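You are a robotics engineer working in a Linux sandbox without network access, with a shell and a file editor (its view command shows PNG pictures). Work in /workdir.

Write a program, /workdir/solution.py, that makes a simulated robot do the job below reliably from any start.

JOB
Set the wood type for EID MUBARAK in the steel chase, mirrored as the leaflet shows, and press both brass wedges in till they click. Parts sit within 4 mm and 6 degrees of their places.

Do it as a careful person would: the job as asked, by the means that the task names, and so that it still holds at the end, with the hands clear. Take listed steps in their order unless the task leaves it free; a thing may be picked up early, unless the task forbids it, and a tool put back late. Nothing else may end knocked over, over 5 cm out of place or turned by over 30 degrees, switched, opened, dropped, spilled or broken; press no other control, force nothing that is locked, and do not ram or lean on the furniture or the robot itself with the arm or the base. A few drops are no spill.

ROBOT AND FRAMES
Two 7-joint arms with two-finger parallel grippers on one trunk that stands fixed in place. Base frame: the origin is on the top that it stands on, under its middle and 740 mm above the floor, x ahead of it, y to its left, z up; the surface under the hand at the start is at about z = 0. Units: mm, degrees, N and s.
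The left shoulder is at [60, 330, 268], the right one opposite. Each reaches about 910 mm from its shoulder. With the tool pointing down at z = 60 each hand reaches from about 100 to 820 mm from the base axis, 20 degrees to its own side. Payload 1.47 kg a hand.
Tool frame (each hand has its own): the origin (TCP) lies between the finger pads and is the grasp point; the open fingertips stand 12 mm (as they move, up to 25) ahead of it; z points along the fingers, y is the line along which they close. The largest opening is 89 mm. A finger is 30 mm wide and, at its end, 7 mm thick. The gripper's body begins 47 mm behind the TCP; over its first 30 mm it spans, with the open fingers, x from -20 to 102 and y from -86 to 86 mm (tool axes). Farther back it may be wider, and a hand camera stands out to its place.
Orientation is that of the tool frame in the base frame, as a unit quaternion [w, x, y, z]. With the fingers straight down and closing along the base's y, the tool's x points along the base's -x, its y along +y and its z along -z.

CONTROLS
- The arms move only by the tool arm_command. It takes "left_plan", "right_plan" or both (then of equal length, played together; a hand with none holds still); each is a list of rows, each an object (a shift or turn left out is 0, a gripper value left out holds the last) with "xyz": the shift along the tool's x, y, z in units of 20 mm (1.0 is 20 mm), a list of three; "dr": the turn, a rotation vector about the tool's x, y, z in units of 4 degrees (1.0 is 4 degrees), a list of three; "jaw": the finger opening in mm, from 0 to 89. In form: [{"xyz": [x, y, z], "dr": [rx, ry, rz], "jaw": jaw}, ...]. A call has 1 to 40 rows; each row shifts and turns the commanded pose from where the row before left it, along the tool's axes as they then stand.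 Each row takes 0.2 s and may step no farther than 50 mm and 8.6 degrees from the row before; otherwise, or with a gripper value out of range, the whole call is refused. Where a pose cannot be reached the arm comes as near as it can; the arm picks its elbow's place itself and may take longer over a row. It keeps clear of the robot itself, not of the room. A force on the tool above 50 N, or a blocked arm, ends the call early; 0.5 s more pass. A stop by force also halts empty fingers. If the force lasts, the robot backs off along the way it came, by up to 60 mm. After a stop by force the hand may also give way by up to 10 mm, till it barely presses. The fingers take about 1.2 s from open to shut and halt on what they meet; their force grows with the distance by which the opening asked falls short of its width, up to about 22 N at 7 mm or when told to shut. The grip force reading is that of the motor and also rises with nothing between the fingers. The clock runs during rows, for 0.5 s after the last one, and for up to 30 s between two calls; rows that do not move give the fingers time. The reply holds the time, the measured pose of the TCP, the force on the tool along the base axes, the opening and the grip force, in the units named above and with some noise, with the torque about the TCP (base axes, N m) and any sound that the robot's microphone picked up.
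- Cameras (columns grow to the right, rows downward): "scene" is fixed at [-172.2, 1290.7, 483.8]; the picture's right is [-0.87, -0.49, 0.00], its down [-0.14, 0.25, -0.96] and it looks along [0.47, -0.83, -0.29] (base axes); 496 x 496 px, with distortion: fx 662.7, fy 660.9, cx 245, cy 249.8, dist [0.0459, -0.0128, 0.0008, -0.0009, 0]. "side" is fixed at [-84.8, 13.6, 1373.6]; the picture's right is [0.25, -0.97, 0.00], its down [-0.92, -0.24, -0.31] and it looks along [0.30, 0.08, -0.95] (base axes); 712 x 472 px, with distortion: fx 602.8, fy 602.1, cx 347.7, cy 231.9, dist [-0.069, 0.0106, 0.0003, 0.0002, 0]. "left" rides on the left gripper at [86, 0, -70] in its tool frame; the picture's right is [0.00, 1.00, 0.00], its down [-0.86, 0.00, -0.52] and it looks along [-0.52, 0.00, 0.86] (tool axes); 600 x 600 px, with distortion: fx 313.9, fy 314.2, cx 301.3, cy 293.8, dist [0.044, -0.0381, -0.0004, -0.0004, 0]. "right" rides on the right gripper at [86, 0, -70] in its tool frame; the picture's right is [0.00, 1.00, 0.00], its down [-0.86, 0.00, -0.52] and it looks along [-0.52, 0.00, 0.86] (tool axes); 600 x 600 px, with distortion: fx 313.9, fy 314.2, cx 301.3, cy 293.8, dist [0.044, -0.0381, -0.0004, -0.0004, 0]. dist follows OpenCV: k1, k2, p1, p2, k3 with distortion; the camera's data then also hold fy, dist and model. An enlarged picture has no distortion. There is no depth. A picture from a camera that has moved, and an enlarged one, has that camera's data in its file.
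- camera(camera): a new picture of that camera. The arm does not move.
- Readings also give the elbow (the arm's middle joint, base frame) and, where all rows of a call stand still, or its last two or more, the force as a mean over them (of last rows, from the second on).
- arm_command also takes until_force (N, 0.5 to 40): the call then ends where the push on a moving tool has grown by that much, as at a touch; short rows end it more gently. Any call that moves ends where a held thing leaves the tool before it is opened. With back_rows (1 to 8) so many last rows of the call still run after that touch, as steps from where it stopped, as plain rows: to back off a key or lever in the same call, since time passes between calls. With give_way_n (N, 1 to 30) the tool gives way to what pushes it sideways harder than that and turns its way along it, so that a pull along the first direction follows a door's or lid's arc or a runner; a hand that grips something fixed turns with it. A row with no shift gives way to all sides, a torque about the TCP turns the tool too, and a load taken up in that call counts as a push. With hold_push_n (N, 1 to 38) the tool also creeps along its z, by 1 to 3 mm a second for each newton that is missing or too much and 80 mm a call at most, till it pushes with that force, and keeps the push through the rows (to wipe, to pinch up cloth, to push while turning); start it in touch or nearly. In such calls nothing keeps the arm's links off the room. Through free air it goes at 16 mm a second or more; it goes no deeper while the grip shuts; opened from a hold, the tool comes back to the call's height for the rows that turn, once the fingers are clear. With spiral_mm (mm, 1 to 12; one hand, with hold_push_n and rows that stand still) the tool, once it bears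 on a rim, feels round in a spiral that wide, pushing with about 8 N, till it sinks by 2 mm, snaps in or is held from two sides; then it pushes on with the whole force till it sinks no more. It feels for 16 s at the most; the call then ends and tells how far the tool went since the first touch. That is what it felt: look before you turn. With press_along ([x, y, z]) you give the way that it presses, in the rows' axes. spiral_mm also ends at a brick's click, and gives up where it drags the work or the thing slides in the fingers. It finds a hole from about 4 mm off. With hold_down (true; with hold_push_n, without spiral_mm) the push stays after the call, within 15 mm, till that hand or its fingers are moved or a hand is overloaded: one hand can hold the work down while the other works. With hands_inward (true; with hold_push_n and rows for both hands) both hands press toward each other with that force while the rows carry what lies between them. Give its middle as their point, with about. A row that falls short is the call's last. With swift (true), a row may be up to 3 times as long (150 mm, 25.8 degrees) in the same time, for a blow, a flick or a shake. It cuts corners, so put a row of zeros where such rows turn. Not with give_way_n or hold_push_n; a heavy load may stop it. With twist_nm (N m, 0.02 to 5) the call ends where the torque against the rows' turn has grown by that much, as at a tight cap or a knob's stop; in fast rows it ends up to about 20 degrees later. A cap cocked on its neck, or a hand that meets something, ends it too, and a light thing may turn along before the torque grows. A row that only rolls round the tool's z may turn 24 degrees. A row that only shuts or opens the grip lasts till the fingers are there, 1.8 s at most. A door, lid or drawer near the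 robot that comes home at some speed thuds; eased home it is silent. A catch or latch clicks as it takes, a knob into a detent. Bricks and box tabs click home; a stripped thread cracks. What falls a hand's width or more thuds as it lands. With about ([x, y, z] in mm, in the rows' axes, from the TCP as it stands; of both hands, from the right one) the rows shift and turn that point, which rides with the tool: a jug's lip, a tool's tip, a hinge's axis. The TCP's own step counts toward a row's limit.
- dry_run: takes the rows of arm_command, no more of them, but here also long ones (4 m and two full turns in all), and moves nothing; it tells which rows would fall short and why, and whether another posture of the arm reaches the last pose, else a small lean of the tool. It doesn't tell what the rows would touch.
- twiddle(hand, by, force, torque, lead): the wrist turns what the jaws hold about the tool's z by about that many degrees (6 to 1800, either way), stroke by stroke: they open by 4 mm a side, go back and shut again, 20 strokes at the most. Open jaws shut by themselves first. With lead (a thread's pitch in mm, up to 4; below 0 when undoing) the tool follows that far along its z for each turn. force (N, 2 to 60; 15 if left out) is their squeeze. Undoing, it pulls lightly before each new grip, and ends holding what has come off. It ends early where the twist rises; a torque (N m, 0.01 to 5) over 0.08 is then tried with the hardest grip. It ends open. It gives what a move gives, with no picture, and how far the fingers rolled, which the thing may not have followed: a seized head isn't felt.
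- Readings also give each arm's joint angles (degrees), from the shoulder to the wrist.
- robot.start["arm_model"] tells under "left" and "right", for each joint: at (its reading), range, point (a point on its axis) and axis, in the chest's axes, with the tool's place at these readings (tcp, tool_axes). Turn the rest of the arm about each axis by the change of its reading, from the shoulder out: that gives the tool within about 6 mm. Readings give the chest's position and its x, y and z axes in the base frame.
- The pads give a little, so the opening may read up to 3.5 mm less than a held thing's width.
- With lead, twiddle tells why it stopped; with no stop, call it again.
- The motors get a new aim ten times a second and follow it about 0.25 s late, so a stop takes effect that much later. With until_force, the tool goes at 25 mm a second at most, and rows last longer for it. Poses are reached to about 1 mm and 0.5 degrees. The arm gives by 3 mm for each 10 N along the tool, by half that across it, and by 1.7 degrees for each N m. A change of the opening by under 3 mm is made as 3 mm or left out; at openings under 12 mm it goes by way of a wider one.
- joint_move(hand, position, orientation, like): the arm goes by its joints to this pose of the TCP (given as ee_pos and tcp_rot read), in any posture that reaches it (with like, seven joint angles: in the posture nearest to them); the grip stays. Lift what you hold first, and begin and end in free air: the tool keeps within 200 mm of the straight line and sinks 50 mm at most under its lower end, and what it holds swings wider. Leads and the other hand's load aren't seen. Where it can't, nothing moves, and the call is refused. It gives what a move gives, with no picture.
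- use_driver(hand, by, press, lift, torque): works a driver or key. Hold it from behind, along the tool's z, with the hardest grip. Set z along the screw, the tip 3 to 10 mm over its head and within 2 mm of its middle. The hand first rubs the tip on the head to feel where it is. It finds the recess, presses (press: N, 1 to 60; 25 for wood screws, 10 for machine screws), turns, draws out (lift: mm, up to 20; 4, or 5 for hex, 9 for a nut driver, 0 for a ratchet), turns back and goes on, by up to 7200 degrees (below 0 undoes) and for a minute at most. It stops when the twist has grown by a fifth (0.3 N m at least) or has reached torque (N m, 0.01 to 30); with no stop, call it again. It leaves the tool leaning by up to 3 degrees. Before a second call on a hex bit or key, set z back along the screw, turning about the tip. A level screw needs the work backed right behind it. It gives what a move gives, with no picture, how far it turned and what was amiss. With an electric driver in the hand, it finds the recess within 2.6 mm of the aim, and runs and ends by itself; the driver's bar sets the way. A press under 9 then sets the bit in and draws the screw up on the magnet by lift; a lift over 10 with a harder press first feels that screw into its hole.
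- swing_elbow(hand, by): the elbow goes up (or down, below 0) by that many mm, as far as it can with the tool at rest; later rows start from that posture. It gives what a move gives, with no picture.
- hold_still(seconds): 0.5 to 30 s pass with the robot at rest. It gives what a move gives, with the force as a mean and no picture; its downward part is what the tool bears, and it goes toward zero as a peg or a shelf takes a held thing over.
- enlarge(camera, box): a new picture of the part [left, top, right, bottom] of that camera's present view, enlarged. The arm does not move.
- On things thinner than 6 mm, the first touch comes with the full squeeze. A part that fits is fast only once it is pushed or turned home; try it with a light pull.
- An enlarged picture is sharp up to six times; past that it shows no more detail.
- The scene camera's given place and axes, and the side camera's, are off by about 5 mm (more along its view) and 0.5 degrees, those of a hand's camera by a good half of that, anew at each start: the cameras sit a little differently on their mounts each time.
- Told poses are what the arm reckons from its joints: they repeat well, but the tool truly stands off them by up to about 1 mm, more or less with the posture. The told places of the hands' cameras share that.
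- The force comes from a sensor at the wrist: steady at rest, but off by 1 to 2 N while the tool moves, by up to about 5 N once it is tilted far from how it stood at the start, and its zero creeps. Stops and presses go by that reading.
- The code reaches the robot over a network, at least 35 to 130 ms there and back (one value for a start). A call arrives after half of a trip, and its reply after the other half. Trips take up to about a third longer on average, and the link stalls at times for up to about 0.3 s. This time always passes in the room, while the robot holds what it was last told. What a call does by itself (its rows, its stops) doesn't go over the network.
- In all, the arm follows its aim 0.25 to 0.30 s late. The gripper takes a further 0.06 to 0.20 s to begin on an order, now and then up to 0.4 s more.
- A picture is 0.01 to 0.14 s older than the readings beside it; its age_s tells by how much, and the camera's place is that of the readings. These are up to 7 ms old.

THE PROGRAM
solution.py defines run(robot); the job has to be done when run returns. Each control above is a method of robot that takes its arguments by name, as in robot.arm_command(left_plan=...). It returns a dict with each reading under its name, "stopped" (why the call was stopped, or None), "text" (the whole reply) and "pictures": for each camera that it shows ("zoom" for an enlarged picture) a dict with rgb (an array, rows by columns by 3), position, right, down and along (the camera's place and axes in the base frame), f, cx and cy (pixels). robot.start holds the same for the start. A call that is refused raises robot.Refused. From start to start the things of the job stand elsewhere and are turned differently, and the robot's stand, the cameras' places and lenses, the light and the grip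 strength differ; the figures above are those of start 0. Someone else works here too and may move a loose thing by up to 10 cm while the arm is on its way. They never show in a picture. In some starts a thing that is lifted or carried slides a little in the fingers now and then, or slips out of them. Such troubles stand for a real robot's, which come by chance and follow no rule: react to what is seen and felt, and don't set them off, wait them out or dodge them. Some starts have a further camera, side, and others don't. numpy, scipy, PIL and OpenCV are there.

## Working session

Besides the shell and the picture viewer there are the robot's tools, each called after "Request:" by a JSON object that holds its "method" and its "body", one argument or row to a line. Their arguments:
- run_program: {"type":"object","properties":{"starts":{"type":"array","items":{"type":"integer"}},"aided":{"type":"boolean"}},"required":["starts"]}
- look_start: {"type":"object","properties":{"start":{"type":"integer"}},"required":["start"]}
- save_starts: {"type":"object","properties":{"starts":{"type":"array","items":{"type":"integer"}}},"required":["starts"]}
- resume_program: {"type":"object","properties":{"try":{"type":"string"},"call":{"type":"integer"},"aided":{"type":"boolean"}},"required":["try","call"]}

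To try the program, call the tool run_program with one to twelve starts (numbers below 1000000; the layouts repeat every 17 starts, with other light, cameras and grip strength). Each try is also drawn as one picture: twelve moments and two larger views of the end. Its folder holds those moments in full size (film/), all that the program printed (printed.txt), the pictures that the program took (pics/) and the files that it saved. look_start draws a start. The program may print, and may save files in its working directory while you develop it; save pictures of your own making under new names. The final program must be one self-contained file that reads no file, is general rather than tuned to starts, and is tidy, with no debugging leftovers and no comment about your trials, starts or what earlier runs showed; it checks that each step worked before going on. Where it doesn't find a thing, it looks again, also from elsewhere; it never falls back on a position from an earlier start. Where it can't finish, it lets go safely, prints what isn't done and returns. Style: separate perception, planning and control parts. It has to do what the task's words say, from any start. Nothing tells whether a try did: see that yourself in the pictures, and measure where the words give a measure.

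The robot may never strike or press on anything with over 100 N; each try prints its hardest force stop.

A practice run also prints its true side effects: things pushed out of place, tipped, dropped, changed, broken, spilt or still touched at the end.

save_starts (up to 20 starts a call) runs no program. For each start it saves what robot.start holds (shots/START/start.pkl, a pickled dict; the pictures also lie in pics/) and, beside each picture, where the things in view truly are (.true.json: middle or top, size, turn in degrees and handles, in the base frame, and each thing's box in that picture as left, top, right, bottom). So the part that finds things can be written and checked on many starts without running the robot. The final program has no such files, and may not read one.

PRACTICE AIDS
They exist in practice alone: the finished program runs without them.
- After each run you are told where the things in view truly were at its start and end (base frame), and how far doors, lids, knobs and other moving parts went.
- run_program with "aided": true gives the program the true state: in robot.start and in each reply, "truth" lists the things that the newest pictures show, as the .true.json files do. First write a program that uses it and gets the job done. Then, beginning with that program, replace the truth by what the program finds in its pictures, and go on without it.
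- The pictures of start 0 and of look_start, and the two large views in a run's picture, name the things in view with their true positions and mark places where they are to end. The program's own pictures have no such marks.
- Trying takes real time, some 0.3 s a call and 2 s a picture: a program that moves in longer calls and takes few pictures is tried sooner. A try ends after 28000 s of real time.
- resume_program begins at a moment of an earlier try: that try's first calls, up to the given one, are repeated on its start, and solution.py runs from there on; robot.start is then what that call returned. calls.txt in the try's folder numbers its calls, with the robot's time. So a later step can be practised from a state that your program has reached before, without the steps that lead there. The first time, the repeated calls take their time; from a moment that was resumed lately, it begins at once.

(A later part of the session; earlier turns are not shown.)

```bash
cd /workdir && cat src/10_perception.py
```

```text
# ======================================================================================
# Perception
# ======================================================================================

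def brightness(rgb):
    return np.log(rgb.sum(-1) + 30)


def yellowness(rgb):
    return (rgb[..., 1] - rgb[..., 2]) / (rgb[..., 1] + rgb[..., 2] + 12)


def brassiness(rgb):
    """High on brass, also where it shines white."""
    return yellowness(rgb) + 0.006 * np.maximum(rgb[..., :2].min(-1) - 215, 0)


def warmth(rgb):
    """High on wood, nil on steel and felt."""
    return (rgb[..., 0] - rgb[..., 2]) / (rgb[..., 0] + rgb[..., 2] + 12)


def redness(rgb):
    return (rgb[..., 0] - rgb[..., 1]) / (rgb[..., 0] + rgb[..., 1] + 12)


def woodiness(rgb):
    return np.log(np.maximum(rgb[..., 0] + rgb[..., 1] - 1.3 * rgb[..., 2], 0) + 25)


class Picture:
    """A picture with its camera. The blockers are boxes that hide what lies behind them."""

    def __init__(self, data, pose=None, blockers=()):
        self.rgb = data["rgb"].astype(np.float32)
        self.pose = self.told_pose(data) if pose is None else pose
        self.focal = np.array([data["f"], data.get("fy", data["f"])])
        self.centre = np.array([data["cx"], data["cy"]])
        self.dist = data.get("dist", np.zeros(5))
        self.size = np.array(self.rgb.shape[1::-1])
        self.blockers = list(blockers)

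    @staticmethod
    def told_pose(data):
        axes = np.column_stack([data["right"], data["down"], data["along"]])
        return pose_of(data["position"], Rotation.from_matrix(axes).as_matrix())

    @property
    def eye(self):
        return self.pose[:3, 3]

    def project(self, points):
        local = (points - self.eye) @ self.pose[:3, :3]
        depth = np.maximum(local[..., 2], 1e-3)
        x, y = local[..., 0] / depth, local[..., 1] / depth
        k1, k2, p1, p2, _ = self.dist
        r2 = np.minimum(x * x + y * y, 2.0)
        k = 1 + r2 * (k1 + k2 * r2)
        bent = np.stack([x * k + 2 * p1 * x * y + p2 * r2, y * k + 2 * p2 * x * y + p1 * r2], -1)
        return np.clip(bent * self.focal + self.centre, -1e4, 1e4)

    def sees(self, points, blockers=()):
        pixels = self.project(points)
        seen = ((pixels > 1) & (pixels < self.size - 2)).all(-1)
        for box in self.blockers + list(blockers):
            seen[seen] = ~hides(box, self.eye, points[seen])
        return seen

    def colours(self, points, blur=0.0):
        """The colours seen at a two-dimensional array of points."""
        pixels = self.project(points).astype(np.float32)
        rgb = cv2.GaussianBlur(self.rgb, (0, 0), blur) if blur > 0.4 else self.rgb
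        return cv2.remap(rgb, pixels, None, cv2.INTER_LINEAR, borderMode=cv2.BORDER_REPLICATE)

    def pixel_size(self, point):
        return max(abs((point - self.eye) @ self.pose[:3, 2]), 30) / self.focal[0]


def hides(box, eye, points):
    """Whether the box lies between the eye and each of the points."""
    start = (eye - box.pose[:3, 3]) @ box.pose[:3, :3]
    way = (points - eye) @ box.pose[:3, :3] + 1e-9
    a, b = (-box.half - start) / way, (box.half - start) / way
    return np.maximum(np.minimum(a, b).max(-1), 0) < np.minimum(np.maximum(a, b).min(-1), 1)


# ---- Fitting the edges of a shape to pictures ----

def along_outline(outline, spacing, solid_inside=True):
    """Points and tangents round a polygon, running so that the solid is on their left."""
    a = np.array(outline, float)
    b = np.roll(a, -1, 0)
    if ((a[:, 0] * b[:, 1] - a[:, 1] * b[:, 0]).sum() > 0) != solid_inside:
        a, b = b, a
    return along_edges(np.pad(a, ((0, 0), (0, 1))), np.pad(b, ((0, 0), (0, 1))), spacing)


def along_edges(starts, ends, spacing):
    counts = np.maximum(np.round(np.linalg.norm(ends - starts, axis=1) / spacing), 1).astype(int)
    points = [a + np.outer((np.arange(n) + 0.75) / (n + 0.5), b - a) for a, b, n in zip(starts, ends, counts)]
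    return np.vstack(points), np.repeat(unit(ends - starts), counts, 0)


class Walls:
    """Upright walls between two colours. Each has an outline, whether the solid lies inside that, the
    profile (outward, z) of its side, and 1 if the colour's measure rises away from the solid, else -1."""

    def __init__(self, measure, step, spacing, walls):
        self.measure, self.step = measure, step
        rims, tangents, signs = [], [], []
        for outline, solid_inside, profile, sign in walls:
            points, tangent = along_outline(outline, spacing, solid_inside)
            profile = list(profile) + [profile[0]] * (3 - len(profile))
            rims.append(np.stack([points + out * np.cross(tangent, Z) + z * Z for out, z in profile], 1))
            tangents.append(tangent)
            signs.append(np.full(len(points), sign))
        self.rims, self.tangents, self.signs = map(np.concatenate, (rims, tangents, signs))

    def edges(self, eye):
        """Of each wall, the rim that bounds the solid as seen from the eye."""
        rays = unit(self.rims - eye)
        outward = np.cross(rays[:, 0], self.tangents)
        outermost = np.einsum("nki,ni->nk", rays, outward).argmax(1)
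        return self.rims[np.arange(len(rays)), outermost], self.tangents, self.signs


class Glyph(Walls):
    """A block's raised glyph, as far as it is seen against the block's own wood."""

    def __init__(self, kind):
        top = HALF[kind][2]
        super().__init__(woodiness, 0.3, 1.5, [(outline, k == 0, [(0, top), (0, top - RELIEF)], 1)
                                               for k, outline in enumerate(GLYPHS[kind])])
        self.wood = Box(shift(z=-RELIEF / 2), HALF[kind] - RELIEF / 2 * Z)

    def edges(self, eye):
        points, tangents, signs = super().edges(eye)
        beside = points + 0.8 * unit(np.cross(points - eye, tangents))
        backed = hides(self.wood, eye, 2 * beside - eye) & (eye[2] > points[:, 2])
        return points[backed], tangents[backed], signs[backed]


class Silhouette:
    """A convex body whose colour's measure is higher than that of its surroundings."""

    def __init__(self, measure, step, spacing, vertices):
        self.measure, self.step, self.spacing, self.vertices = measure, step, spacing, vertices

    def edges(self, eye):
        ahead = unit(-eye)
        right = unit(np.cross(ahead, np.eye(3)[np.abs(ahead).argmin()]))
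        rays = self.vertices - eye
        seen = np.column_stack([rays @ right, rays @ np.cross(right, ahead)]) / (rays @ ahead)[:, None]
        ring = self.vertices[cv2.convexHull(seen.astype(np.float32) * 1e3, returnPoints=False).ravel()]
        points, tangents = along_edges(ring, np.roll(ring, -1, 0), self.spacing)
        return points, tangents, np.full(len(points), -1)


class Strokes:
    """Straight edges, with the solid on their left. Without a measure, any change of colour counts."""

    def __init__(self, measure, step, spacing, starts, ends):
        self.measure, self.step = measure, step
        self.points, self.tangents = along_edges(np.array(starts, float), np.array(ends, float), spacing)

    def edges(self, eye):
        return self.points, self.tangents, np.ones(len(self.points))


def face_rim(kind):
    """The edges of the wooden face that a block's glyph stands on."""
    rim = np.array([(x, y, HALF[kind][2] - RELIEF) for x, y in rectangle(*HALF[kind][:2])])
    return Strokes(None, 0.05, 1.5, rim, np.roll(rim, -1, 0))


def finger_rims():
    """What a hand's camera sees of the edges of its wide open fingers, in the tool frame."""
    starts = np.array([(-14.3, 44.4, 6.1), (11.7, 44.4, 10.6), (15.2, 50.5, 10.1), (15.7, 51.4, -2.9)])
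    ends = np.array([(-14.3, 44.4, -23.9), (-10.3, 44.4, 10.6), (15.2, 47, 10.1), (15.7, 51.4, 7.1)])
    return Strokes(brightness, 0.3, 1.0, np.vstack([starts, ends * (1, -1, 1)]), np.vstack([ends, starts * (1, -1, 1)]))


SHAPES = {kind: Glyph(kind) for kind in GLYPHS}
SHAPES["wedge"] = Silhouette(brassiness, 0.2, 1.2, WEDGE_CORNERS)
SHAPES["board"] = Walls(warmth, 0.1, 8, [(rectangle(*BOARD_HALF[:2]), True, [(0, 8)], 1)])
SHAPES["chase"] = Walls(warmth, 0.1, 3.5, [
    (rectangle(*CHASE_HALF[:2]), True, [(0, CHASE_TOP), (0, 0)], 1),
    (rectangle(*CHASE_BED), True, [(0, CHASE_TOP)], -1),
    *[(rectangle(line.half_length, SLOT_HALF_WIDTH, line.y), False,
       [(-CHAMFER, CHASE_TOP), (0, CHASE_TOP - CHAMFER), (0, CHASE_FLOOR)], -1) for line in LINES]])

Fit = namedtuple("Fit", "pose hits seen error weakest firmness")
Edges = namedtuple("Edges", "points normals offsets weights glare")
# How far a guess may be off along and about x, y and z.
LEVEL = (30, 30, 0.4, 0.1, 0.1, 30)
NEAR_LEVEL = (30, 30, 1.0, 0.3, 0.3, 30)
LEANING = (30, 30, 1.0, 15, 15, 30)
FREE = (30, 30, 8, 15, 15, 30)
GLARE_SPREAD = 0.3


def find_edges(picture, shape, pose, reach, blockers):
    """For the shape's edge points in view: how far across them the picture shows such an edge, how
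    clearly, and how far a pixel's glare from its brighter side would shift it."""
    points, tangents, signs = shape.edges(apply(inverse(pose), picture.eye))
    points, tangents = apply(pose, points), tangents @ pose[:3, :3].T
    seen = picture.sees(points, blockers)
    points, tangents, signs = points[seen], tangents[seen], signs[seen]
    normals = unit(np.cross(points - picture.eye, tangents))
    if not len(points):
        return Edges(points, normals, *np.zeros((3, 0)))
    pixel = picture.pixel_size(pose[:3, 3])
    step = max(reach / 8, 0.55 * pixel)
    count = int(np.ceil(reach / step)) + 4
    across = points[:, None] + normals[:, None] * (np.arange(-count, count + 1) * step)[:, None]
    rgb = sum(picture.colours(across + tangents[:, None] * side) for side in (-0.4, 0, 0.4)) / 3
    before, after = (rgb[:, :-6] + rgb[:, 1:-5]) / 2, (rgb[:, 5:-1] + rgb[:, 6:]) / 2
    if shape.measure:
        contrast = signs[:, None] * (shape.measure(after) - shape.measure(before)) / shape.step
    else:
        contrast = np.linalg.norm(np.log((after + 10) / (before + 10)), axis=-1) / 2 / shape.step
    slope = np.linalg.norm(rgb[:, 4:-2] - rgb[:, 2:-4] + (rgb[:, 5:-1] - rgb[:, 1:-5]) / 2, axis=-1)
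    response = slope * np.clip(contrast, 0, 1)
    places = np.arange(3 - count, count - 2) * step
    best = (response * np.exp(-0.5 * (places / max(reach, 2 * step)) ** 2))[:, 1:-1].argmax(1) + 1
    rows = np.arange(len(best))
    a, b, c = (response[rows, best + k] for k in (-1, 0, 1))
    offsets = places[best] + step * np.clip((a - c) / np.minimum(2 * (a - 2 * b + c), -1e-6), -1, 1)
    glare = pixel * np.tanh(2 * (brightness(before) - brightness(after))[rows, best])
    return Edges(points, normals, offsets, np.clip(2 * contrast[rows, best] - 0.5, 0, 1), glare)


def fit(pictures, shape, guess, spread, reach=3.0, blockers=(), axes=np.eye(3)):
    """Moves the shape from the guess onto its edges in the pictures. The spread tells how far the
    guess may be off along and about the axes."""
    pose, stiffness = guess, np.r_[spread, GLARE_SPREAD] ** -2.0
    finest = max(0.6, 1.5 * min(picture.pixel_size(guess[:3, 3]) for picture in pictures))
    for span in [reach] * 2 + list(np.geomspace(max(reach, finest), finest, 5)[1:]) + [finest]:
        found = [find_edges(picture, shape, pose, span, blockers) for picture in pictures]
        points, normals, offsets, weights, glare = map(np.concatenate, zip(*found))
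        if weights.sum() < 8:
            return Fit(guess, 0.0, len(weights), finest, 0.0, 0.0)
        rows = np.column_stack([normals @ axes, np.radians(np.cross(points - pose[:3, 3], normals) @ axes), glare])
        so_far = np.r_[(pose[:3, 3] - guess[:3, 3]) @ axes, turn_vector(pose @ inverse(guess)) @ axes, 0]
        change = np.zeros(7)
        for _ in range(3):
            trust = weights / (1 + ((offsets - rows @ change) / (0.35 * span)) ** 2) ** 2 / (0.6 * span) ** 2
            change = np.linalg.solve((rows.T * trust) @ rows + np.diag(stiffness),
                                     (rows.T * trust) @ offsets - so_far * stiffness)
        pose = pose_of(pose[:3, 3] + axes @ change[:3], turn(axes @ change[3:6], 1)[:3, :3] @ pose[:3, :3])
    left = np.abs(offsets - rows @ change)
    hits = weights * np.exp(-(left / (0.75 * finest)) ** 4)
    grip = (normals[:, :2].T * hits) @ normals[:, :2]
    borne_out = np.linalg.solve(normals[:, :2].T @ normals[:, :2] + np.eye(2), grip + np.eye(2))
    return Fit(pose, float(hits.sum()), len(hits), float(np.mean(np.minimum(left + finest * (1 - weights), finest))),
               float(np.linalg.eigvals(borne_out).real.min()), float(np.linalg.eigvalsh(grip)[0]))


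def share(found):
    """The part of a fitted shape's edges in view that the pictures bear out."""
    return found.hits / max(found.seen, 25)


def merit(found):
    return found.hits - 1.5 * (found.seen - found.hits) - 2 * found.error * found.seen
```

```bash
cd /workdir && cat src/11_finding.py
```

```text
# ---- Finding the large things ----

TABLE_STEP = 8.0
TABLE = grid(np.arange(-80, 1200, TABLE_STEP), np.arange(-880, 960, TABLE_STEP), [0.0])[:, :, 0]


def agreement(picture, measure, points, values, yaws, mask=True):
    """For each yaw and place on the table: how well a pattern of values at points agrees with the picture."""
    rim = int(np.linalg.norm(points[:, :2], axis=1).max() / TABLE_STEP) + 2
    layers = {}
    for z in np.unique(points[:, 2]):
        level = TABLE + z * Z
        seen = (picture.sees(level) & mask).astype(np.float32)
        value = measure(picture.colours(level, TABLE_STEP * picture.focal[0] / 1500)) * seen
        layers[z] = np.pad([seen, value, value ** 2], ((0, 0), (rim, rim), (rim, rim)))
    rows, columns = TABLE.shape[:2]
    scores = []
    for yaw in yaws:
        cells = np.round(apply(turn(Z, yaw), points)[:, :2] / TABLE_STEP).astype(int) + rim
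        sums = {value: np.zeros((3, rows, columns), np.float32) for value in np.unique(values)}
        for (i, j), z, value in zip(cells, points[:, 2], values):
            sums[value] += layers[z][:, i:i + rows, j:j + columns]
        count, total, squares = sum(sums.values())
        count = np.maximum(count, 1)
        product = sum(value * part[1] for value, part in sums.items())
        pattern = sum(value * part[0] for value, part in sums.items())
        scatter = np.maximum(squares / count - (total / count) ** 2, 0) + 1e-3
        scores.append((product - pattern * total / count) / np.sqrt(scatter))
    return np.array(scores) / (len(values) * values.std())


def best_place(scores, yaws):
    k, i, j = np.unravel_index(scores.argmax(), scores.shape)
    return flat(*TABLE[i, j], yaws[k])


def leaflet_pattern(spacing):
    width, height = LEAFLET_SIZE
    across, up = grid(np.arange(6 - width / 2, width / 2, 1.3 * spacing), np.arange(14, height, spacing)).reshape(-1, 2).T
    values = np.zeros(len(up))
    for left, right, bottom, top, shade in LEAFLET_PRINT:
        values[(across > left) & (across < right) & (up > bottom) & (up < top)] = np.log(shade)
    lean = np.radians(LEAFLET_LEAN)
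    return np.column_stack([across, up * np.sin(lean), up * np.cos(lean)]), values


def refine_leaflet(pictures, pose):
    """The leaflet's pose near a guess, and how well its print then matches in each picture, up to 1."""
    points, values = leaflet_pattern(8)

    def matches(candidate):
        placed = apply(candidate, points)
        shades = [(brightness(picture.colours(placed[None]))[0], picture.sees(placed)) for picture in pictures]
        return np.array([np.corrcoef(shade[seen], values[seen])[0, 1] * np.sqrt(seen.mean())
                         if seen.mean() > 0.2 else 0 for shade, seen in shades]).clip(0)

    for size in (6, 6, 3, 3, 1.5):
        pose = max((pose @ flat(x, y, 0, yaw / 2.5) for x, y, yaw in grid(*[(0, -size, size)] * 3).reshape(-1, 3)),
                   key=lambda candidate: np.sum(matches(candidate) ** 2))
    return pose, matches(pose)


def find_leaflet(pictures):
    """The leaflet's pose, or None."""
    yaws = np.arange(-165, -14, 7.5)
    scores = sum(agreement(picture, brightness, *leaflet_pattern(23), yaws).clip(0) ** 2 for picture in pictures)
    for _ in range(3):
        guess = best_place(scores, yaws)
        pose, matches = refine_leaflet(pictures, guess)
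        if matches.max() > 0.5 and np.sum(matches ** 2) > 0.42:
            return pose
        scores[:, np.linalg.norm(TABLE - guess[:3, 3], axis=-1) < 40] = 0
    return None


FIRM = 5.0


def is_chase(found):
    return found.hits > 70 and share(found) > 0.55 and found.weakest > 0.35


def find_chase(picture, mask, blockers=()):
    """The chase's pose, or None."""
    points = grid((-126, -112, -90, -45, 0, 45, 90, 112, 126), (-63, -28, 0, 28, 63), [12]).reshape(-1, 3)
    in_slot = np.any([(points[:, 1] == line.y) & (np.abs(points[:, 0]) < line.half_length) for line in LINES], 0)
    in_bed = (np.abs(points[:, :2]) < CHASE_BED).all(1) & ~in_slot
    around = along_outline(rectangle(*CHASE_HALF[:2] + 14), 36)[0] + 12 * Z
    yaws = np.arange(0, 360, 6)
    scores = (agreement(picture, redness, points, in_bed * 1.0, yaws, mask).clip(0)
              * agreement(picture, woodiness, np.vstack([points, around]),
                          np.r_[np.zeros(len(points)), np.ones(len(around))], yaws, mask).clip(0))
    fits = []
    for _ in range(4):
        guess = best_place(scores, yaws)
        scores[:, np.linalg.norm(TABLE - guess[:3, 3], axis=-1) < 14] = 0
        fits += [fit([picture], SHAPES["chase"], guess @ turn(Z, yaw), NEAR_LEVEL, 12.0, blockers) for yaw in (0, 180)]
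    best = max(fits, key=lambda found: found.hits * found.weakest)
    turned_round = fit([picture], SHAPES["chase"], best.pose @ turn(Z, 180), NEAR_LEVEL, 3.0, blockers)
    is_sure = is_chase(best) and best.firmness > FIRM and best.hits > max(280, turned_round.hits + 15)
    return best.pose if is_sure else None


def find_boards(pictures, mask):
    inside = grid(np.linspace(-120, 120, 6), (-58, 0, 58), [8]).reshape(-1, 3)
    around = along_outline(rectangle(*BOARD_HALF[:2] + 12), 45)[0] + 8 * Z
    yaws = np.arange(0, 180, 6)
    scores = sum(agreement(p, warmth, np.vstack([inside, around]), np.r_[np.zeros(len(inside)), np.ones(len(around))],
                           yaws, mask).clip(0) ** 2 for p in pictures)
    boards = []
    for _ in range(4):
        found = fit(pictures, SHAPES["board"], best_place(scores, yaws), NEAR_LEVEL, 12.0)
        scores[:, box_distance(Box(found.pose, BOARD_HALF), TABLE) < 50] = 0
        if share(found) > 0.45 and len(boards) < 2:
            boards.append(found.pose)
    return boards


# ---- Finding the type and the wedges ----

PATCH_STEP, PATCH_CELLS = 2.0, 21
TYPE_YAWS = np.arange(0, 360, 12)


def type_templates():
    """For each kind and yaw: a block's face as weights that add up to nil, and the cells that it covers."""
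    faces, covers, fine = [], [], 8
    for (kind, outlines), yaw in itertools.product(GLYPHS.items(), TYPE_YAWS):
        drawn = []
        for polygons in (outlines, [rectangle(max(HALF[kind][0], 8.0), 17.5)]):
            canvas = np.zeros((PATCH_CELLS * fine,) * 2, np.float32)
            turned = [np.array(polygon) @ turn(Z, yaw)[:2, :2].T for polygon in polygons]
            cv2.fillPoly(canvas, [np.int32((p[:, ::-1] / PATCH_STEP + PATCH_CELLS / 2) * fine) for p in turned], 1.0)
            drawn.append(cv2.resize(canvas, (PATCH_CELLS,) * 2, interpolation=cv2.INTER_AREA))
        glyph, cover = cv2.GaussianBlur(drawn[0], (0, 0), 0.5).ravel(), drawn[1].ravel()
        centred = np.average(glyph, weights=cover) - glyph
        faces.append(cover * centred / np.sqrt(np.sum(cover * centred ** 2) * cover.sum()))
        covers.append(cover / cover.sum())
    return np.array(faces).T, np.array(covers).T


TYPE_FACES, TYPE_COVERS = type_templates()


def match_type(picture, level, wanted):
    """The cells of a level grid that may hold a glyph, and their match with each kind at each yaw."""
    blur = 0.4 * PATCH_STEP / picture.pixel_size(level[wanted].mean(0))
    view = woodiness(picture.colours(level, blur))
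    view -= view.mean()
    busy = cv2.blur(view ** 2, (13, 13)) - cv2.blur(view, (13, 13)) ** 2 > 0.08 ** 2
    windows = np.lib.stride_tricks.sliding_window_view(np.pad(view, PATCH_CELLS // 2, "edge"), (PATCH_CELLS,) * 2)
    patches = windows[wanted & busy].reshape(-1, PATCH_CELLS ** 2)
    scatter = np.maximum(patches ** 2 @ TYPE_COVERS - (patches @ TYPE_COVERS) ** 2, 0) + 0.08 ** 2
    return level[wanted & busy], (patches @ TYPE_FACES / np.sqrt(scatter)).reshape(-1, len(GLYPHS), len(TYPE_YAWS))


def level_grid(places, z, step):
    low, high = places.min(0) - 24, places.max(0) + 24
    return grid(np.arange(low[0], high[0], step), np.arange(low[1], high[1], step), [z])[:, :, 0]


def cells_of(places):
    return tuple(np.clip(np.round((places[..., k] - TABLE[0, 0, k]) / TABLE_STEP).astype(int), 0, TABLE.shape[k] - 1)
                 for k in (0, 1))


def spot_type(picture, mask):
    """Places over the masked cells of the table that look like a glyph, the likeliest first."""
    level = level_grid(TABLE[mask], 26.0, PATCH_STEP)
    places, matches = match_type(picture, level, mask[cells_of(level)])
    scores = (matches.max(2) - 0.08 * (np.array(list(GLYPHS)) == "I")).max(1, initial=0)
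    spots = []
    while scores.size and scores.max() > 0.55:
        spots.append((float(scores.max()), places[scores.argmax()]))
        scores[np.linalg.norm(places - spots[-1][1], axis=1) < 21] = 0
    return spots


def spot_brass(picture, mask):
    """Places over the masked cells of the table that have the colour and size of a wedge."""
    level = level_grid(TABLE[mask], 11.0, 1.5)
    rgb, wanted = picture.colours(level, 0.8), mask[cells_of(level)]
    yellow = yellowness(rgb)
    brass = (yellow > np.percentile(yellow[wanted], 70) + 0.22) & (rgb[..., 1] > 0.6 * rgb[..., 0])
    brass = cv2.morphologyEx((brass & picture.sees(level)).astype(np.uint8), cv2.MORPH_OPEN, np.ones((5, 5)))
    count, labels = cv2.connectedComponents(brass)
    blobs = [labels == k for k in range(1, count)]
    return sorted(((float(yellow[blob].mean()), level[blob].mean(0)) for blob in blobs
                   if 200 < blob.sum() * 1.5 ** 2 < 2500 and wanted[blob].mean() > 0.3), key=lambda spot: -spot[0])


# ---- Telling what a thing is and how it lies ----

def body(kind, pose):
    return Box(pose, HALF[kind])


def lowest(kind, pose):
    return (apply(pose, WEDGE_CORNERS) if kind == "wedge" else corners(body(kind, pose)))[:, 2].min()


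def level(pose, axis):
    """The orientation that a pose takes when one of its axes is turned upward by the shortest way."""
    up = pose[:3, :3] @ axis
    hinge = unit(np.cross(up, Z))
    return turn(hinge, swing(hinge, up, Z)) @ pose_of(axes=pose[:3, :3])


def upper_axis(pose):
    k = np.abs(pose[2, :3]).argmax()
    return np.eye(3)[k] * np.sign(pose[2, k])


def at_height(kind, pose, eye, floor):
    """The pose, moved along the line of sight until the part's lowest corner is at this height."""
    ray = pose[:3, 3] - eye
    return shift(*ray * (floor - lowest(kind, pose)) / ray[2]) @ pose


def settle(picture, kind, found, floors, blockers):
    """Of the ways in which a freely fitted part can rest, the one that the picture bears out best.
    Its error is raised where that way is an unusual one."""
    up = upper_axis(found.pose)
    face = apply(found.pose, up * HALF[kind])
    lying = shift(*face) @ level(found.pose, up) @ shift(*-up * HALF[kind])
    ray, options = face - picture.eye, []
    for floor in floors:
        guess = shift(*ray * (floor - lowest(kind, lying)) / ray[2]) @ lying
        options.append(fit([picture], SHAPES[kind], guess, LEVEL, 2.0, blockers))
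        if angle_between(lying, found.pose) > 5:
            guess = at_height(kind, found.pose, picture.eye, floor)
            leaning = fit([picture], SHAPES[kind], guess, LEANING, 1.5, blockers)
            options.append(leaning._replace(error=1.2 * leaning.error + 0.02 + 0.02 * (floor > 0)
                                            + 0.02 * max(abs(lowest(kind, leaning.pose) - floor) - 1, 0)))
    return min(options, key=lambda option: option.error)


def star_upright(picture, pose, blockers):
    """Of the five poses that look alike in a star's glyph, the one that fits its block."""
    centre = shift(0, -1.6, 0)
    poses = [pose @ centre @ turn(Z, 72 * k) @ inverse(centre) for k in range(5)]
    rims = [find_edges(picture, face_rim("star"), candidate, 1.5, blockers) for candidate in poses]
    return poses[np.argmax([np.sum(rim.weights * np.exp(-(rim.offsets / 0.6) ** 2)) for rim in rims])]


def stands_alone(picture, pose):
    """Whether a bar has plain wood on both sides, as the glyph I has and no stem of another one."""
    shades = woodiness(picture.colours(apply(pose, grid((-5.3, 0, 5.3), np.arange(-13, 14, 2), [10])[:, :, 0])))
    return np.percentile(shades[[0, 2]] - np.median(shades[1]), 15, axis=1).max() > 0.25


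def identify_type(picture, place, blockers):
    """The kind and the free fit of a glyph near a place; both are None where there is none."""
    around = level_grid(place[None] + [[-16], [16]], 26.0, PATCH_STEP)
    places, matches = match_type(picture, around, np.linalg.norm(around - place, axis=-1) < 13)
    if not len(places):
        return None, None
    best, options = matches.max(0), []
    for _ in range(7):
        k, j = np.unravel_index(best.argmax(), best.shape)
        best[k, (j + np.arange(-2, 3)) % len(TYPE_YAWS)] = -1
        kind = list(GLYPHS)[k]
        if kind in ("star", "I"):
            best[k] = -1
        guess = flat(*places[matches[:, k, j].argmax()] - 11.5 * Z, TYPE_YAWS[j])
        options.append((kind, fit([picture], SHAPES[kind], guess, FREE, 4.0, blockers)))
    kind, found = max(options, key=lambda option: merit(option[1]))
    if share(found) < 0.85 or found.seen < 0.55 * len(SHAPES[kind].signs) or not -8 < lowest(kind, found.pose) < 32:
        return None, None
    if kind == "I" and not stands_alone(picture, found.pose):
        return None, None
    return kind, found._replace(pose=star_upright(picture, found.pose, blockers)) if kind == "star" else found


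def wedge_fits(picture, place, floors, blockers):
    """Fits of a wedge near a place, one for each way that it may rest, the best first."""
    ways = (turn(Y, -90), 360), (np.eye(4), 180), (turn(Y, 180), 180), (turn(X, 90), 360)
    fits = [fit([picture], SHAPES["wedge"], flat(*place, yaw) @ way, (30, 30, 5, 15, 15, 30), 6.0, blockers)
            for way, turns in ways for yaw in range(0, turns, 30)]
    distinct = []
    for found in sorted(fits, key=lambda found: found.error):
        if len(distinct) < 4 and all(found.pose[:3, 2] @ other.pose[:3, 2] < 0.9 for other in distinct):
            distinct.append(found)
    distinct.append(fit([picture], SHAPES["wedge"], distinct[0].pose @ turn(Y, 180), FREE, 2.5, blockers))
    return sorted((settle(picture, "wedge", found, floors, blockers) for found in distinct),
                  key=lambda found: found.error)


def is_clear_cut(fits):
    """Whether the best fit of a wedge leaves no doubt about its tapered end."""
    best = fits[0]
    return share(best) > 0.8 and all(other.error > 1.4 * best.error + 0.04 for other in fits
                                     if other.pose[:3, 2] @ best.pose[:3, 2] < 0.7)
```

```bash
cd /workdir && cat src/12_scene.py src/20_arm.py
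```

```text
# ---- What is known of the scene ----

SHARP = 0.75


class Part:
    """A block or a wedge. Of a wedge it may not be sure yet which end is the tapered one."""

    def __init__(self, kind, pose, sure=True):
        self.kind, self.pose, self.sure = kind, pose, sure
        self.slot = None
        self.held = False


class Scene:
    def __init__(self):
        self.leaflet = self.chase = None
        self.boards, self.parts = [], []
        self.table_points = []

    def boxes(self, without=None):
        boxes = [body(part.kind, part.pose) for part in self.parts if part is not without and not part.held]
        boxes += [Box(board @ shift(z=BOARD_HALF[2]), BOARD_HALF) for board in self.boards]
        return boxes + ([] if self.chase is None else [Box(self.chase @ shift(z=CHASE_HALF[2]), CHASE_HALF)])

    def blockers(self, without=None):
        return [Box(part.pose, HALF[part.kind] + 0.3 * part.held - 0.2) for part in self.parts if part is not without]

    def loose(self, kind):
        return [part for part in self.parts if part.kind == kind and part.slot is None]

    def in_slot(self, slot):
        return next((part for part in self.parts if part.slot is slot), None)

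    def is_complete(self):
        kinds = [part.kind for part in self.parts]
        return self.chase is not None and all(kinds.count(kind) >= [s.kind for s in SLOTS].count(kind) for kind in HALF)

    def open_table(self):
        """The cells of the table's plane that are neither under the leaflet nor behind the wall."""
        x, y, _ = np.moveaxis(apply(inverse(self.leaflet), TABLE), -1, 0)
        return (y < WALL_BEHIND_LEAFLET) & ~((np.abs(x) < LEAFLET_SIZE[0] / 2) & (y > 0))

    def is_on_table(self, places):
        """Whether places lie between things that were seen standing on the table."""
        points = np.array(self.table_points + [corner[:2] for box in self.boxes() for corner in corners(box)])
        return Delaunay(points).find_simplex(places[:, :2]) >= 0

    def over_chase(self, places, rim=0.0):
        if self.chase is None:
            return np.zeros(np.shape(places)[:-1], bool)
        return (np.abs(apply(inverse(self.chase), places)[..., :2]) < CHASE_HALF[:2] + rim).all(-1)

    def floors(self, place):
        floors = (0.0, 2 * BOARD_HALF[2])
        if self.over_chase(place, -10):
            return CHASE_FLOOR, CHASE_TOP
        return floors + (CHASE_TOP,) if self.over_chase(place, 10) else floors

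    def well_seen(self, picture, balls, steepest=50.0):
        """The cells of the table over which a picture would show a part well; the balls hide some."""
        rays = TABLE + 20 * Z - picture.eye
        seen = self.open_table() & (np.linalg.norm(rays[..., :2], axis=-1) < -rays[..., 2] * np.tan(np.radians(steepest)))
        for offset in (20 * X, -20 * X, 20 * Y, -20 * Y):
            seen[seen] = picture.sees(TABLE[seen] + 20 * Z + offset, [body(p.kind, p.pose) for p in self.parts if p.held])
        ways, centres = unit(rays[seen]), balls[:, :3] - picture.eye
        along = np.clip(ways @ centres.T, 0, np.linalg.norm(rays[seen], axis=1)[:, None])
        seen[seen] = (np.sum(centres ** 2, 1) - 2 * along * (ways @ centres.T) + along ** 2 > (0.85 * balls[:, 3]) ** 2).all(1)
        return seen

    def follow_chase(self, picture, search=False):
        """Finds the chase anew in a picture, with what lies in it; tells whether it did."""
        pose = None
        if self.chase is not None:
            found = fit([picture], SHAPES["chase"], self.chase, (2, 30, 1, 0.3, 0.3, 30), 5.0, self.blockers(),
                        self.chase[:3, :3])
            unmoved = distance(found.pose, self.chase) < 4 and angle_between(found.pose, self.chase) < 1.5
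            pose = found.pose if is_chase(found) and (unmoved or found.firmness > FIRM) else None
        if pose is None and search:
            pose = find_chase(picture, self.open_table(), [body(p.kind, p.pose) for p in self.parts if p.held])
        if pose is None:
            return False
        for part in self.parts:
            if self.over_chase(part.pose[:3, 3]) and not part.held:
                part.pose = pose @ inverse(self.chase) @ part.pose
        self.chase = pose
        return True

    def follow_part(self, picture, part):
        """Finds a part anew, near where it was thought to be; tells whether it did."""
        blockers, shape = self.blockers(part), SHAPES[part.kind]
        guesses = [part.pose, shift(*part.pose[:3, 3]) @ level(part.pose, upper_axis(part.pose))]
        fits = [fit([picture], shape, guess, (10, 10, 4, 8, 8, 10), 5.0, blockers) for guess in guesses]
        found = settle(picture, part.kind, max(fits, key=merit), self.floors(part.pose[:3, 3]), blockers)
        if share(found) < (0.6 if part.kind == "wedge" else 0.8) or angle_between(found.pose, part.pose) > 32:
            return False
        part.pose = found.pose
        return True

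    def is_in_view(self, picture, part):
        points = apply(part.pose, SHAPES[part.kind].edges(apply(inverse(part.pose), picture.eye))[0])
        return len(points) > 30 and picture.sees(points, self.blockers(part)).mean() > 0.7

    def unknown_spots(self, picture, mask):
        """Places in a picture that look like a part where none is known: whether of brass, and where."""
        if not mask.any():
            return []
        spots = [(True, place) for _, place in spot_brass(picture, mask)]
        spots += [(False, place) for score, place in spot_type(picture, mask) if score > 0.7 or not self.over_chase(place, 8)]
        known = [part for part in self.parts if not part.held]
        return [(brass, place) for brass, place in spots
                if all(box_distance(body(part.kind, part.pose), place - 8 * Z * (not brass)) > 5 for part in known)]

    def identify(self, picture, brass, place):
        """Adds the part that a picture shows at a spot, if it shows one."""
        blockers, floors = self.blockers(), self.floors(place)
        if brass:
            fits = wedge_fits(picture, place, floors, blockers)
            part, certain = Part("wedge", fits[0].pose, is_clear_cut(fits)), share(fits[0]) > 0.55
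        else:
            kind, found = identify_type(picture, place, blockers)
            if kind is None:
                return None
            found = settle(picture, kind, found, floors, blockers)
            part, certain = Part(kind, found.pose), share(found) > 0.8
        if not certain or any(distance(other.pose, part.pose) < 11 for other in self.parts):
            return None
        self.parts.append(part)
        self.table_points.append(part.pose[:2, 3])
        return part

    def take_in(self, picture, mask):
        """Brings the loose parts over the masked cells up to date with a sharp picture."""
        for part in list(self.parts):
            place = part.pose[:3, 3]
            if part.slot is None and not part.held and mask[cells_of(place)] and picture.pixel_size(place) < SHARP:
                if self.is_in_view(picture, part) and not self.follow_part(picture, part):
                    self.parts.remove(part)
        for brass, place in self.unknown_spots(picture, mask)[:6]:
            if picture.pixel_size(place) < SHARP:
                self.identify(picture, brass, place)

    def find_taper(self, picture, wedge):
        """Settles how a wedge lies, from a picture along its length."""
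        fits = wedge_fits(picture, wedge.pose[:3, 3], self.floors(wedge.pose[:3, 3]), self.blockers(wedge))
        if share(fits[0]) > 0.6:
            wedge.pose, wedge.sure = fits[0].pose, is_clear_cut(fits)

    def follow_held(self, picture, part, tool):
        """Finds how a held part sits in the fingers; tells whether it did."""
        spread = (2, 0.5, 1.5, 0.7, 3, 0.7) if part.kind == "wedge" else (5, 0.5, 3, 0.7, 8, 1.5)
        found = max((fit([picture], SHAPES[part.kind], part.pose, spread, reach, axes=tool[:3, :3]) for reach in (2.5, 7.0)),
                    key=merit)
        if share(found) < 0.65:
            return False
        part.pose = found.pose
        return True

    def misfit(self, part, slot):
        """How far a part is from its place: its shift in the chase's axes, and the angle."""
        goal = self.chase @ slot.pose
        turns = (0, 180) if part.kind in ("I", "wedge") else (0,)
        return (apply(inverse(goal), part.pose[:3, 3]), min(angle_between(goal @ turn(Z, a), part.pose) for a in turns))


# ======================================================================================
# Planning
# ======================================================================================

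# ---- The arms ----

FULL_OPENING = 88.8
FINGER_HALF_WIDTH = 15.0
# Balls (x, y, z, radius) round a gripper's body and camera in its tool frame, and round the mast.
BODY_BALLS = np.array([(0, -32, -66, 24), (0, 0, -66, 24), (0, 32, -66, 24), (0, -22, -100, 34), (0, 22, -100, 34),
                       (0, 0, -140, 44), (0, 0, -190, 44), (88, 0, -74, 20), (56, 0, -100, 14),
                       (-48, 0, -112, 22), (-48, 0, -135, 22)], float)
MAST_BALLS = np.array([(0, 0, 15, 52), (0, 0, 60, 48), (45, 0, 88, 38), (-70, 0, 88, 42)]
                      + [(5 - 0.36 * z, 0, 100 + z, 34) for z in range(0, 600, 40)] + [(-230, 0, 780, 150)], float)


def tip_reach(opening):
    """How far the fingertips stand ahead of the TCP."""
    return np.sqrt(55 ** 2 - ((opening - 18) / 2) ** 2) - 29.5


def finger_balls(opening):
    """Balls round the two fingers and their links; the tips are drawn by points."""
    face, tip, edge = opening / 2, tip_reach(opening), FINGER_HALF_WIDTH
    one = [(x, face + y, tip, 0) for x in np.linspace(-edge, edge, 9) for y in (0, 7)]
    one += [(x, face + y, tip - z, 0) for x in (-edge, edge) for y in (0, 7) for z in (5, 10, 16, 24)]
    one += [(x, face + 10, tip - z, 4) for x in (-4, 4) for z in (12, 20, 28)]
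    one += [(0, face + 10, tip - 42, 15), (0, face + 20, tip - 58, 14), (0, 56 + face / 3, -52, 16)]
    return np.vstack([one, np.array(one) * (1, -1, 1, 1)])


def hand_boxes(tool, opening):
    """Boxes round what of a hand hides things from its camera."""
    face, tip = opening / 2, tip_reach(opening)
    boxes = [Box(shift(0, 0, -100), np.array([23, 58, 54]))]
    for side in (-1, 1):
        boxes += [Box(shift(0, side * (face + 3.6), tip - 22), np.array([16, 4.1, 21])),
                  Box(shift(0, side * (face + 8), tip - 32), np.array([10, 5, 19])),
                  Box(shift(0, side * (face + 7), tip - 44) @ turn(X, side * 25) @ shift(z=-28), np.array([15, 10, 32]))]
    return [Box(tool @ box.pose, box.half) for box in boxes]


def placed_balls(poses, balls):
    """The balls as they stand at each of the poses."""
    centres = balls[:, :3] @ poses[..., :3, :3].swapaxes(-1, -2) + poses[..., None, :3, 3]
    return np.concatenate([centres, np.broadcast_to(balls[:, 3:], centres.shape[:-1] + (1,))], -1)


def spin(axes, angles):
    return Rotation.from_rotvec(axes * np.asarray(angles)[..., None], degrees=True).as_matrix()


def turned(rotations, vectors):
    return (rotations @ vectors[..., None])[..., 0]


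def swings_for(axis, a, b, product):
    """The two angles about an axis that give a this dot product with b; NaN where there are none."""
    fixed = dot(a, axis) * dot(b, axis)
    cosine = (product - fixed) / np.maximum(np.hypot(dot(a, b) - fixed, dot(axis, np.cross(a, b))), 1e-9)
    apart = np.degrees(np.arccos(np.where(np.abs(cosine) <= 1, cosine, np.nan)))
    return swing(axis, a, b) + np.stack([-apart, apart])


class Arm:
    """Kinematics of an arm whose first three axes meet at the shoulder, the fifth and sixth at the wrist.
    Postures are rows of seven joint angles."""

    def __init__(self, start, side):
        model = start["arm_model"][side]
        chest = pose_of(start["chest position"], np.transpose(start["chest axes"]))
        self.rest, self.limits = np.array(model["at"]), np.array(model["range"]).T
        self.points, self.axes = apply(chest, model["point"]), unit(model["axis"] @ chest[:3, :3].T)
        self.tool = chest @ pose_of(model["tcp"], Rotation.from_matrix(np.transpose(model["tool_axes"])).as_matrix())
        self.shoulder, self.wrist = self.points[1], self.points[4]
        self.column = np.array([(*self.shoulder[:2], z, 50) for z in np.arange(30, self.shoulder[2], 30)]
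                               + [(*self.shoulder[:2], -10, 68)])
        cross = np.cross(np.eye(3), self.axes[:, None])
        self.generators = np.zeros((7, 4, 4))
        self.generators[:, :3, :3], self.generators[:, :3, 3] = cross, -turned(cross, self.points)

    def joint_motions(self, changes):
        angles = np.radians(changes)[..., None, None]
        return np.eye(4) + np.sin(angles) * self.generators + (1 - np.cos(angles)) * (self.generators @ self.generators)

    def forward(self, postures):
        """The tool's pose, and a point on each joint's axis with that axis."""
        links = self.joint_motions(postures - self.rest)
        for k in range(1, 7):
            links[..., k, :, :] = links[..., k - 1, :, :] @ links[..., k, :, :]
        return (links[..., 6, :, :] @ self.tool, turned(links[..., :3, :3], self.points) + links[..., :3, 3],
                turned(links[..., :3, :3], self.axes))

    def balls(self, postures):
        """Balls round the links from the shoulder to the wrist."""
        tool, points, axes = self.forward(postures)
        _, shoulder, upper, elbow, wrist, _, _ = np.moveaxis(points, -2, 0)
        _, lift, _, bend, roll, nod, _ = np.moveaxis(axes, -2, 0) * np.sign(self.axes[0, 2])
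        forearm = wrist + roll * dot(elbow - wrist, roll)[..., None]
        chain = [(shoulder, 58), (shoulder + 75 * lift, 62), (0.6 * shoulder + 0.4 * upper + 50 * lift, 68),
                 (0.35 * shoulder + 0.65 * upper, 55), (upper - 40 * bend, 62), (elbow, 58), (elbow - 80 * bend, 60),
                 (0.85 * forearm + 0.15 * wrist - 35 * bend, 65), (0.55 * forearm + 0.45 * wrist, 50),
                 (0.28 * forearm + 0.72 * wrist - 55 * nod, 48), (wrist - 50 * nod, 50), (wrist + 5 * nod, 50),
                 (tool[..., :3, 3] - 255 * tool[..., :3, 2], 52)]
        return np.stack([np.concatenate([c, np.full(c.shape[:-1] + (1,), r)], -1) for c, r in chain], -2)

    def postures(self, pose, spare=8.0):
        """Postures all over the range that put the tool at the pose."""
        a, rest = self.axes, self.rest
        last = np.arange(-172.0, 173.0, 4.0) - rest[6]
        rigid = pose @ inverse(self.tool) @ self.joint_motions(np.outer(-last, np.eye(7)[6]))[:, 6]
        reach = turned(rigid[:, :3, :3], self.wrist) + rigid[:, :3, 3] - self.shoulder
        lower, upper = self.wrist - self.points[3], self.points[3] - self.shoulder
        bend = swings_for(a[3], lower, upper, (dot(reach, reach) - lower @ lower - upper @ upper) / 2)[1]
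        last, rigid, reach, bend = (v[np.isfinite(bend)] for v in (last, rigid[:, :3, :3], reach, bend))
        if not len(bend):
            return np.zeros((0, 7))
        elbow, way = spin(a[3], bend), unit(reach)
        folded = unit(turned(elbow, lower) + upper)
        aimed = spin(unit(folded + way), np.full(len(way), 180.0))
        swivels = swings_for(way, turned(aimed @ elbow, a[4]), turned(rigid, a[5]), a[4] @ a[5])
        which = np.nonzero(np.isfinite(swivels))[1]
        if not len(which):
            return np.zeros((0, 7))
        upper_arm = spin(way[which], swivels[np.isfinite(swivels)]) @ aimed[which]
        second = swings_for(a[1], a[2], a[0], turned(upper_arm, a[2]) @ a[0]).ravel()
        which, upper_arm, second = (v[np.isfinite(second)] for v in (np.tile(which, 2), np.vstack([upper_arm] * 2), second))
        first = swing(a[0], turned(spin(a[1], second), a[2]), turned(upper_arm, a[2]))
        third = swing(a[2], a[1], turned((spin(a[0], first) @ spin(a[1], second)).swapaxes(1, 2) @ upper_arm, a[1]))
        hand = (upper_arm @ elbow[which]).swapaxes(1, 2) @ rigid[which]
        fifth = swing(a[4], a[5], turned(hand, a[5]))
        sixth = -swing(a[5], a[4], turned(hand.swapaxes(1, 2), a[4]))
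        found = np.column_stack([first, second, third, bend[which], fifth, sixth, last[which]]) + rest
        middle = self.limits.mean(0)
        found = (found - middle + 180) % 360 - 180 + middle
        return found[self.spare(found) > spare]

    def spare(self, postures):
        """The angle that is left to the nearest joint limit."""
        return np.minimum(postures - self.limits[0], self.limits[1] - postures).min(-1)

    def discomfort(self, postures):
        """A cost, counted in seconds, for postures that are near a limit, stretched, twisted or low."""
        near_limit = np.maximum(32 - np.minimum(postures - self.limits[0], self.limits[1] - postures), 0) / 12
        elbow_height = self.forward(postures)[1][..., 3, 2]
        return (np.sum(near_limit ** 2, -1) + (np.maximum(60 - postures[..., 3], 0) / 12) ** 2
                + (postures[..., 2] / 70) ** 2 + (postures[..., 4] / 90) ** 2
                + (np.maximum(380 - elbow_height, 0) / 90) ** 2)

    def follow(self, postures, poses):
        """Takes each posture through the tool poses by the least joint motion.
        Gives the postures on the way, and for each whether it got through."""
        way, through = [], np.ones(len(postures), bool)
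        for pose in poses:
            before = postures
            for _ in range(3):
                tool, points, axes = self.forward(postures)
                error = np.hstack([(pose[:3, 3] - tool[:, :3, 3]) / 300,
                                   np.radians(turn_vector(pose[:3, :3] @ tool[:, :3, :3].swapaxes(1, 2)))])
                effect = np.concatenate([np.cross(axes, tool[:, None, :3, 3] - points) / 300, axes], -1)
                damped = effect.swapaxes(1, 2) @ effect + 1e-4 * np.eye(6)
                postures = postures + np.degrees(effect @ np.linalg.solve(damped, error[..., None]))[..., 0]
            through &= ((np.abs(error).max(1) < 0.002) & (self.spare(postures) > 4)
                        & (np.abs(postures - before).max(1) < 22))
            way.append(postures)
        return np.stack(way, 1), through
```

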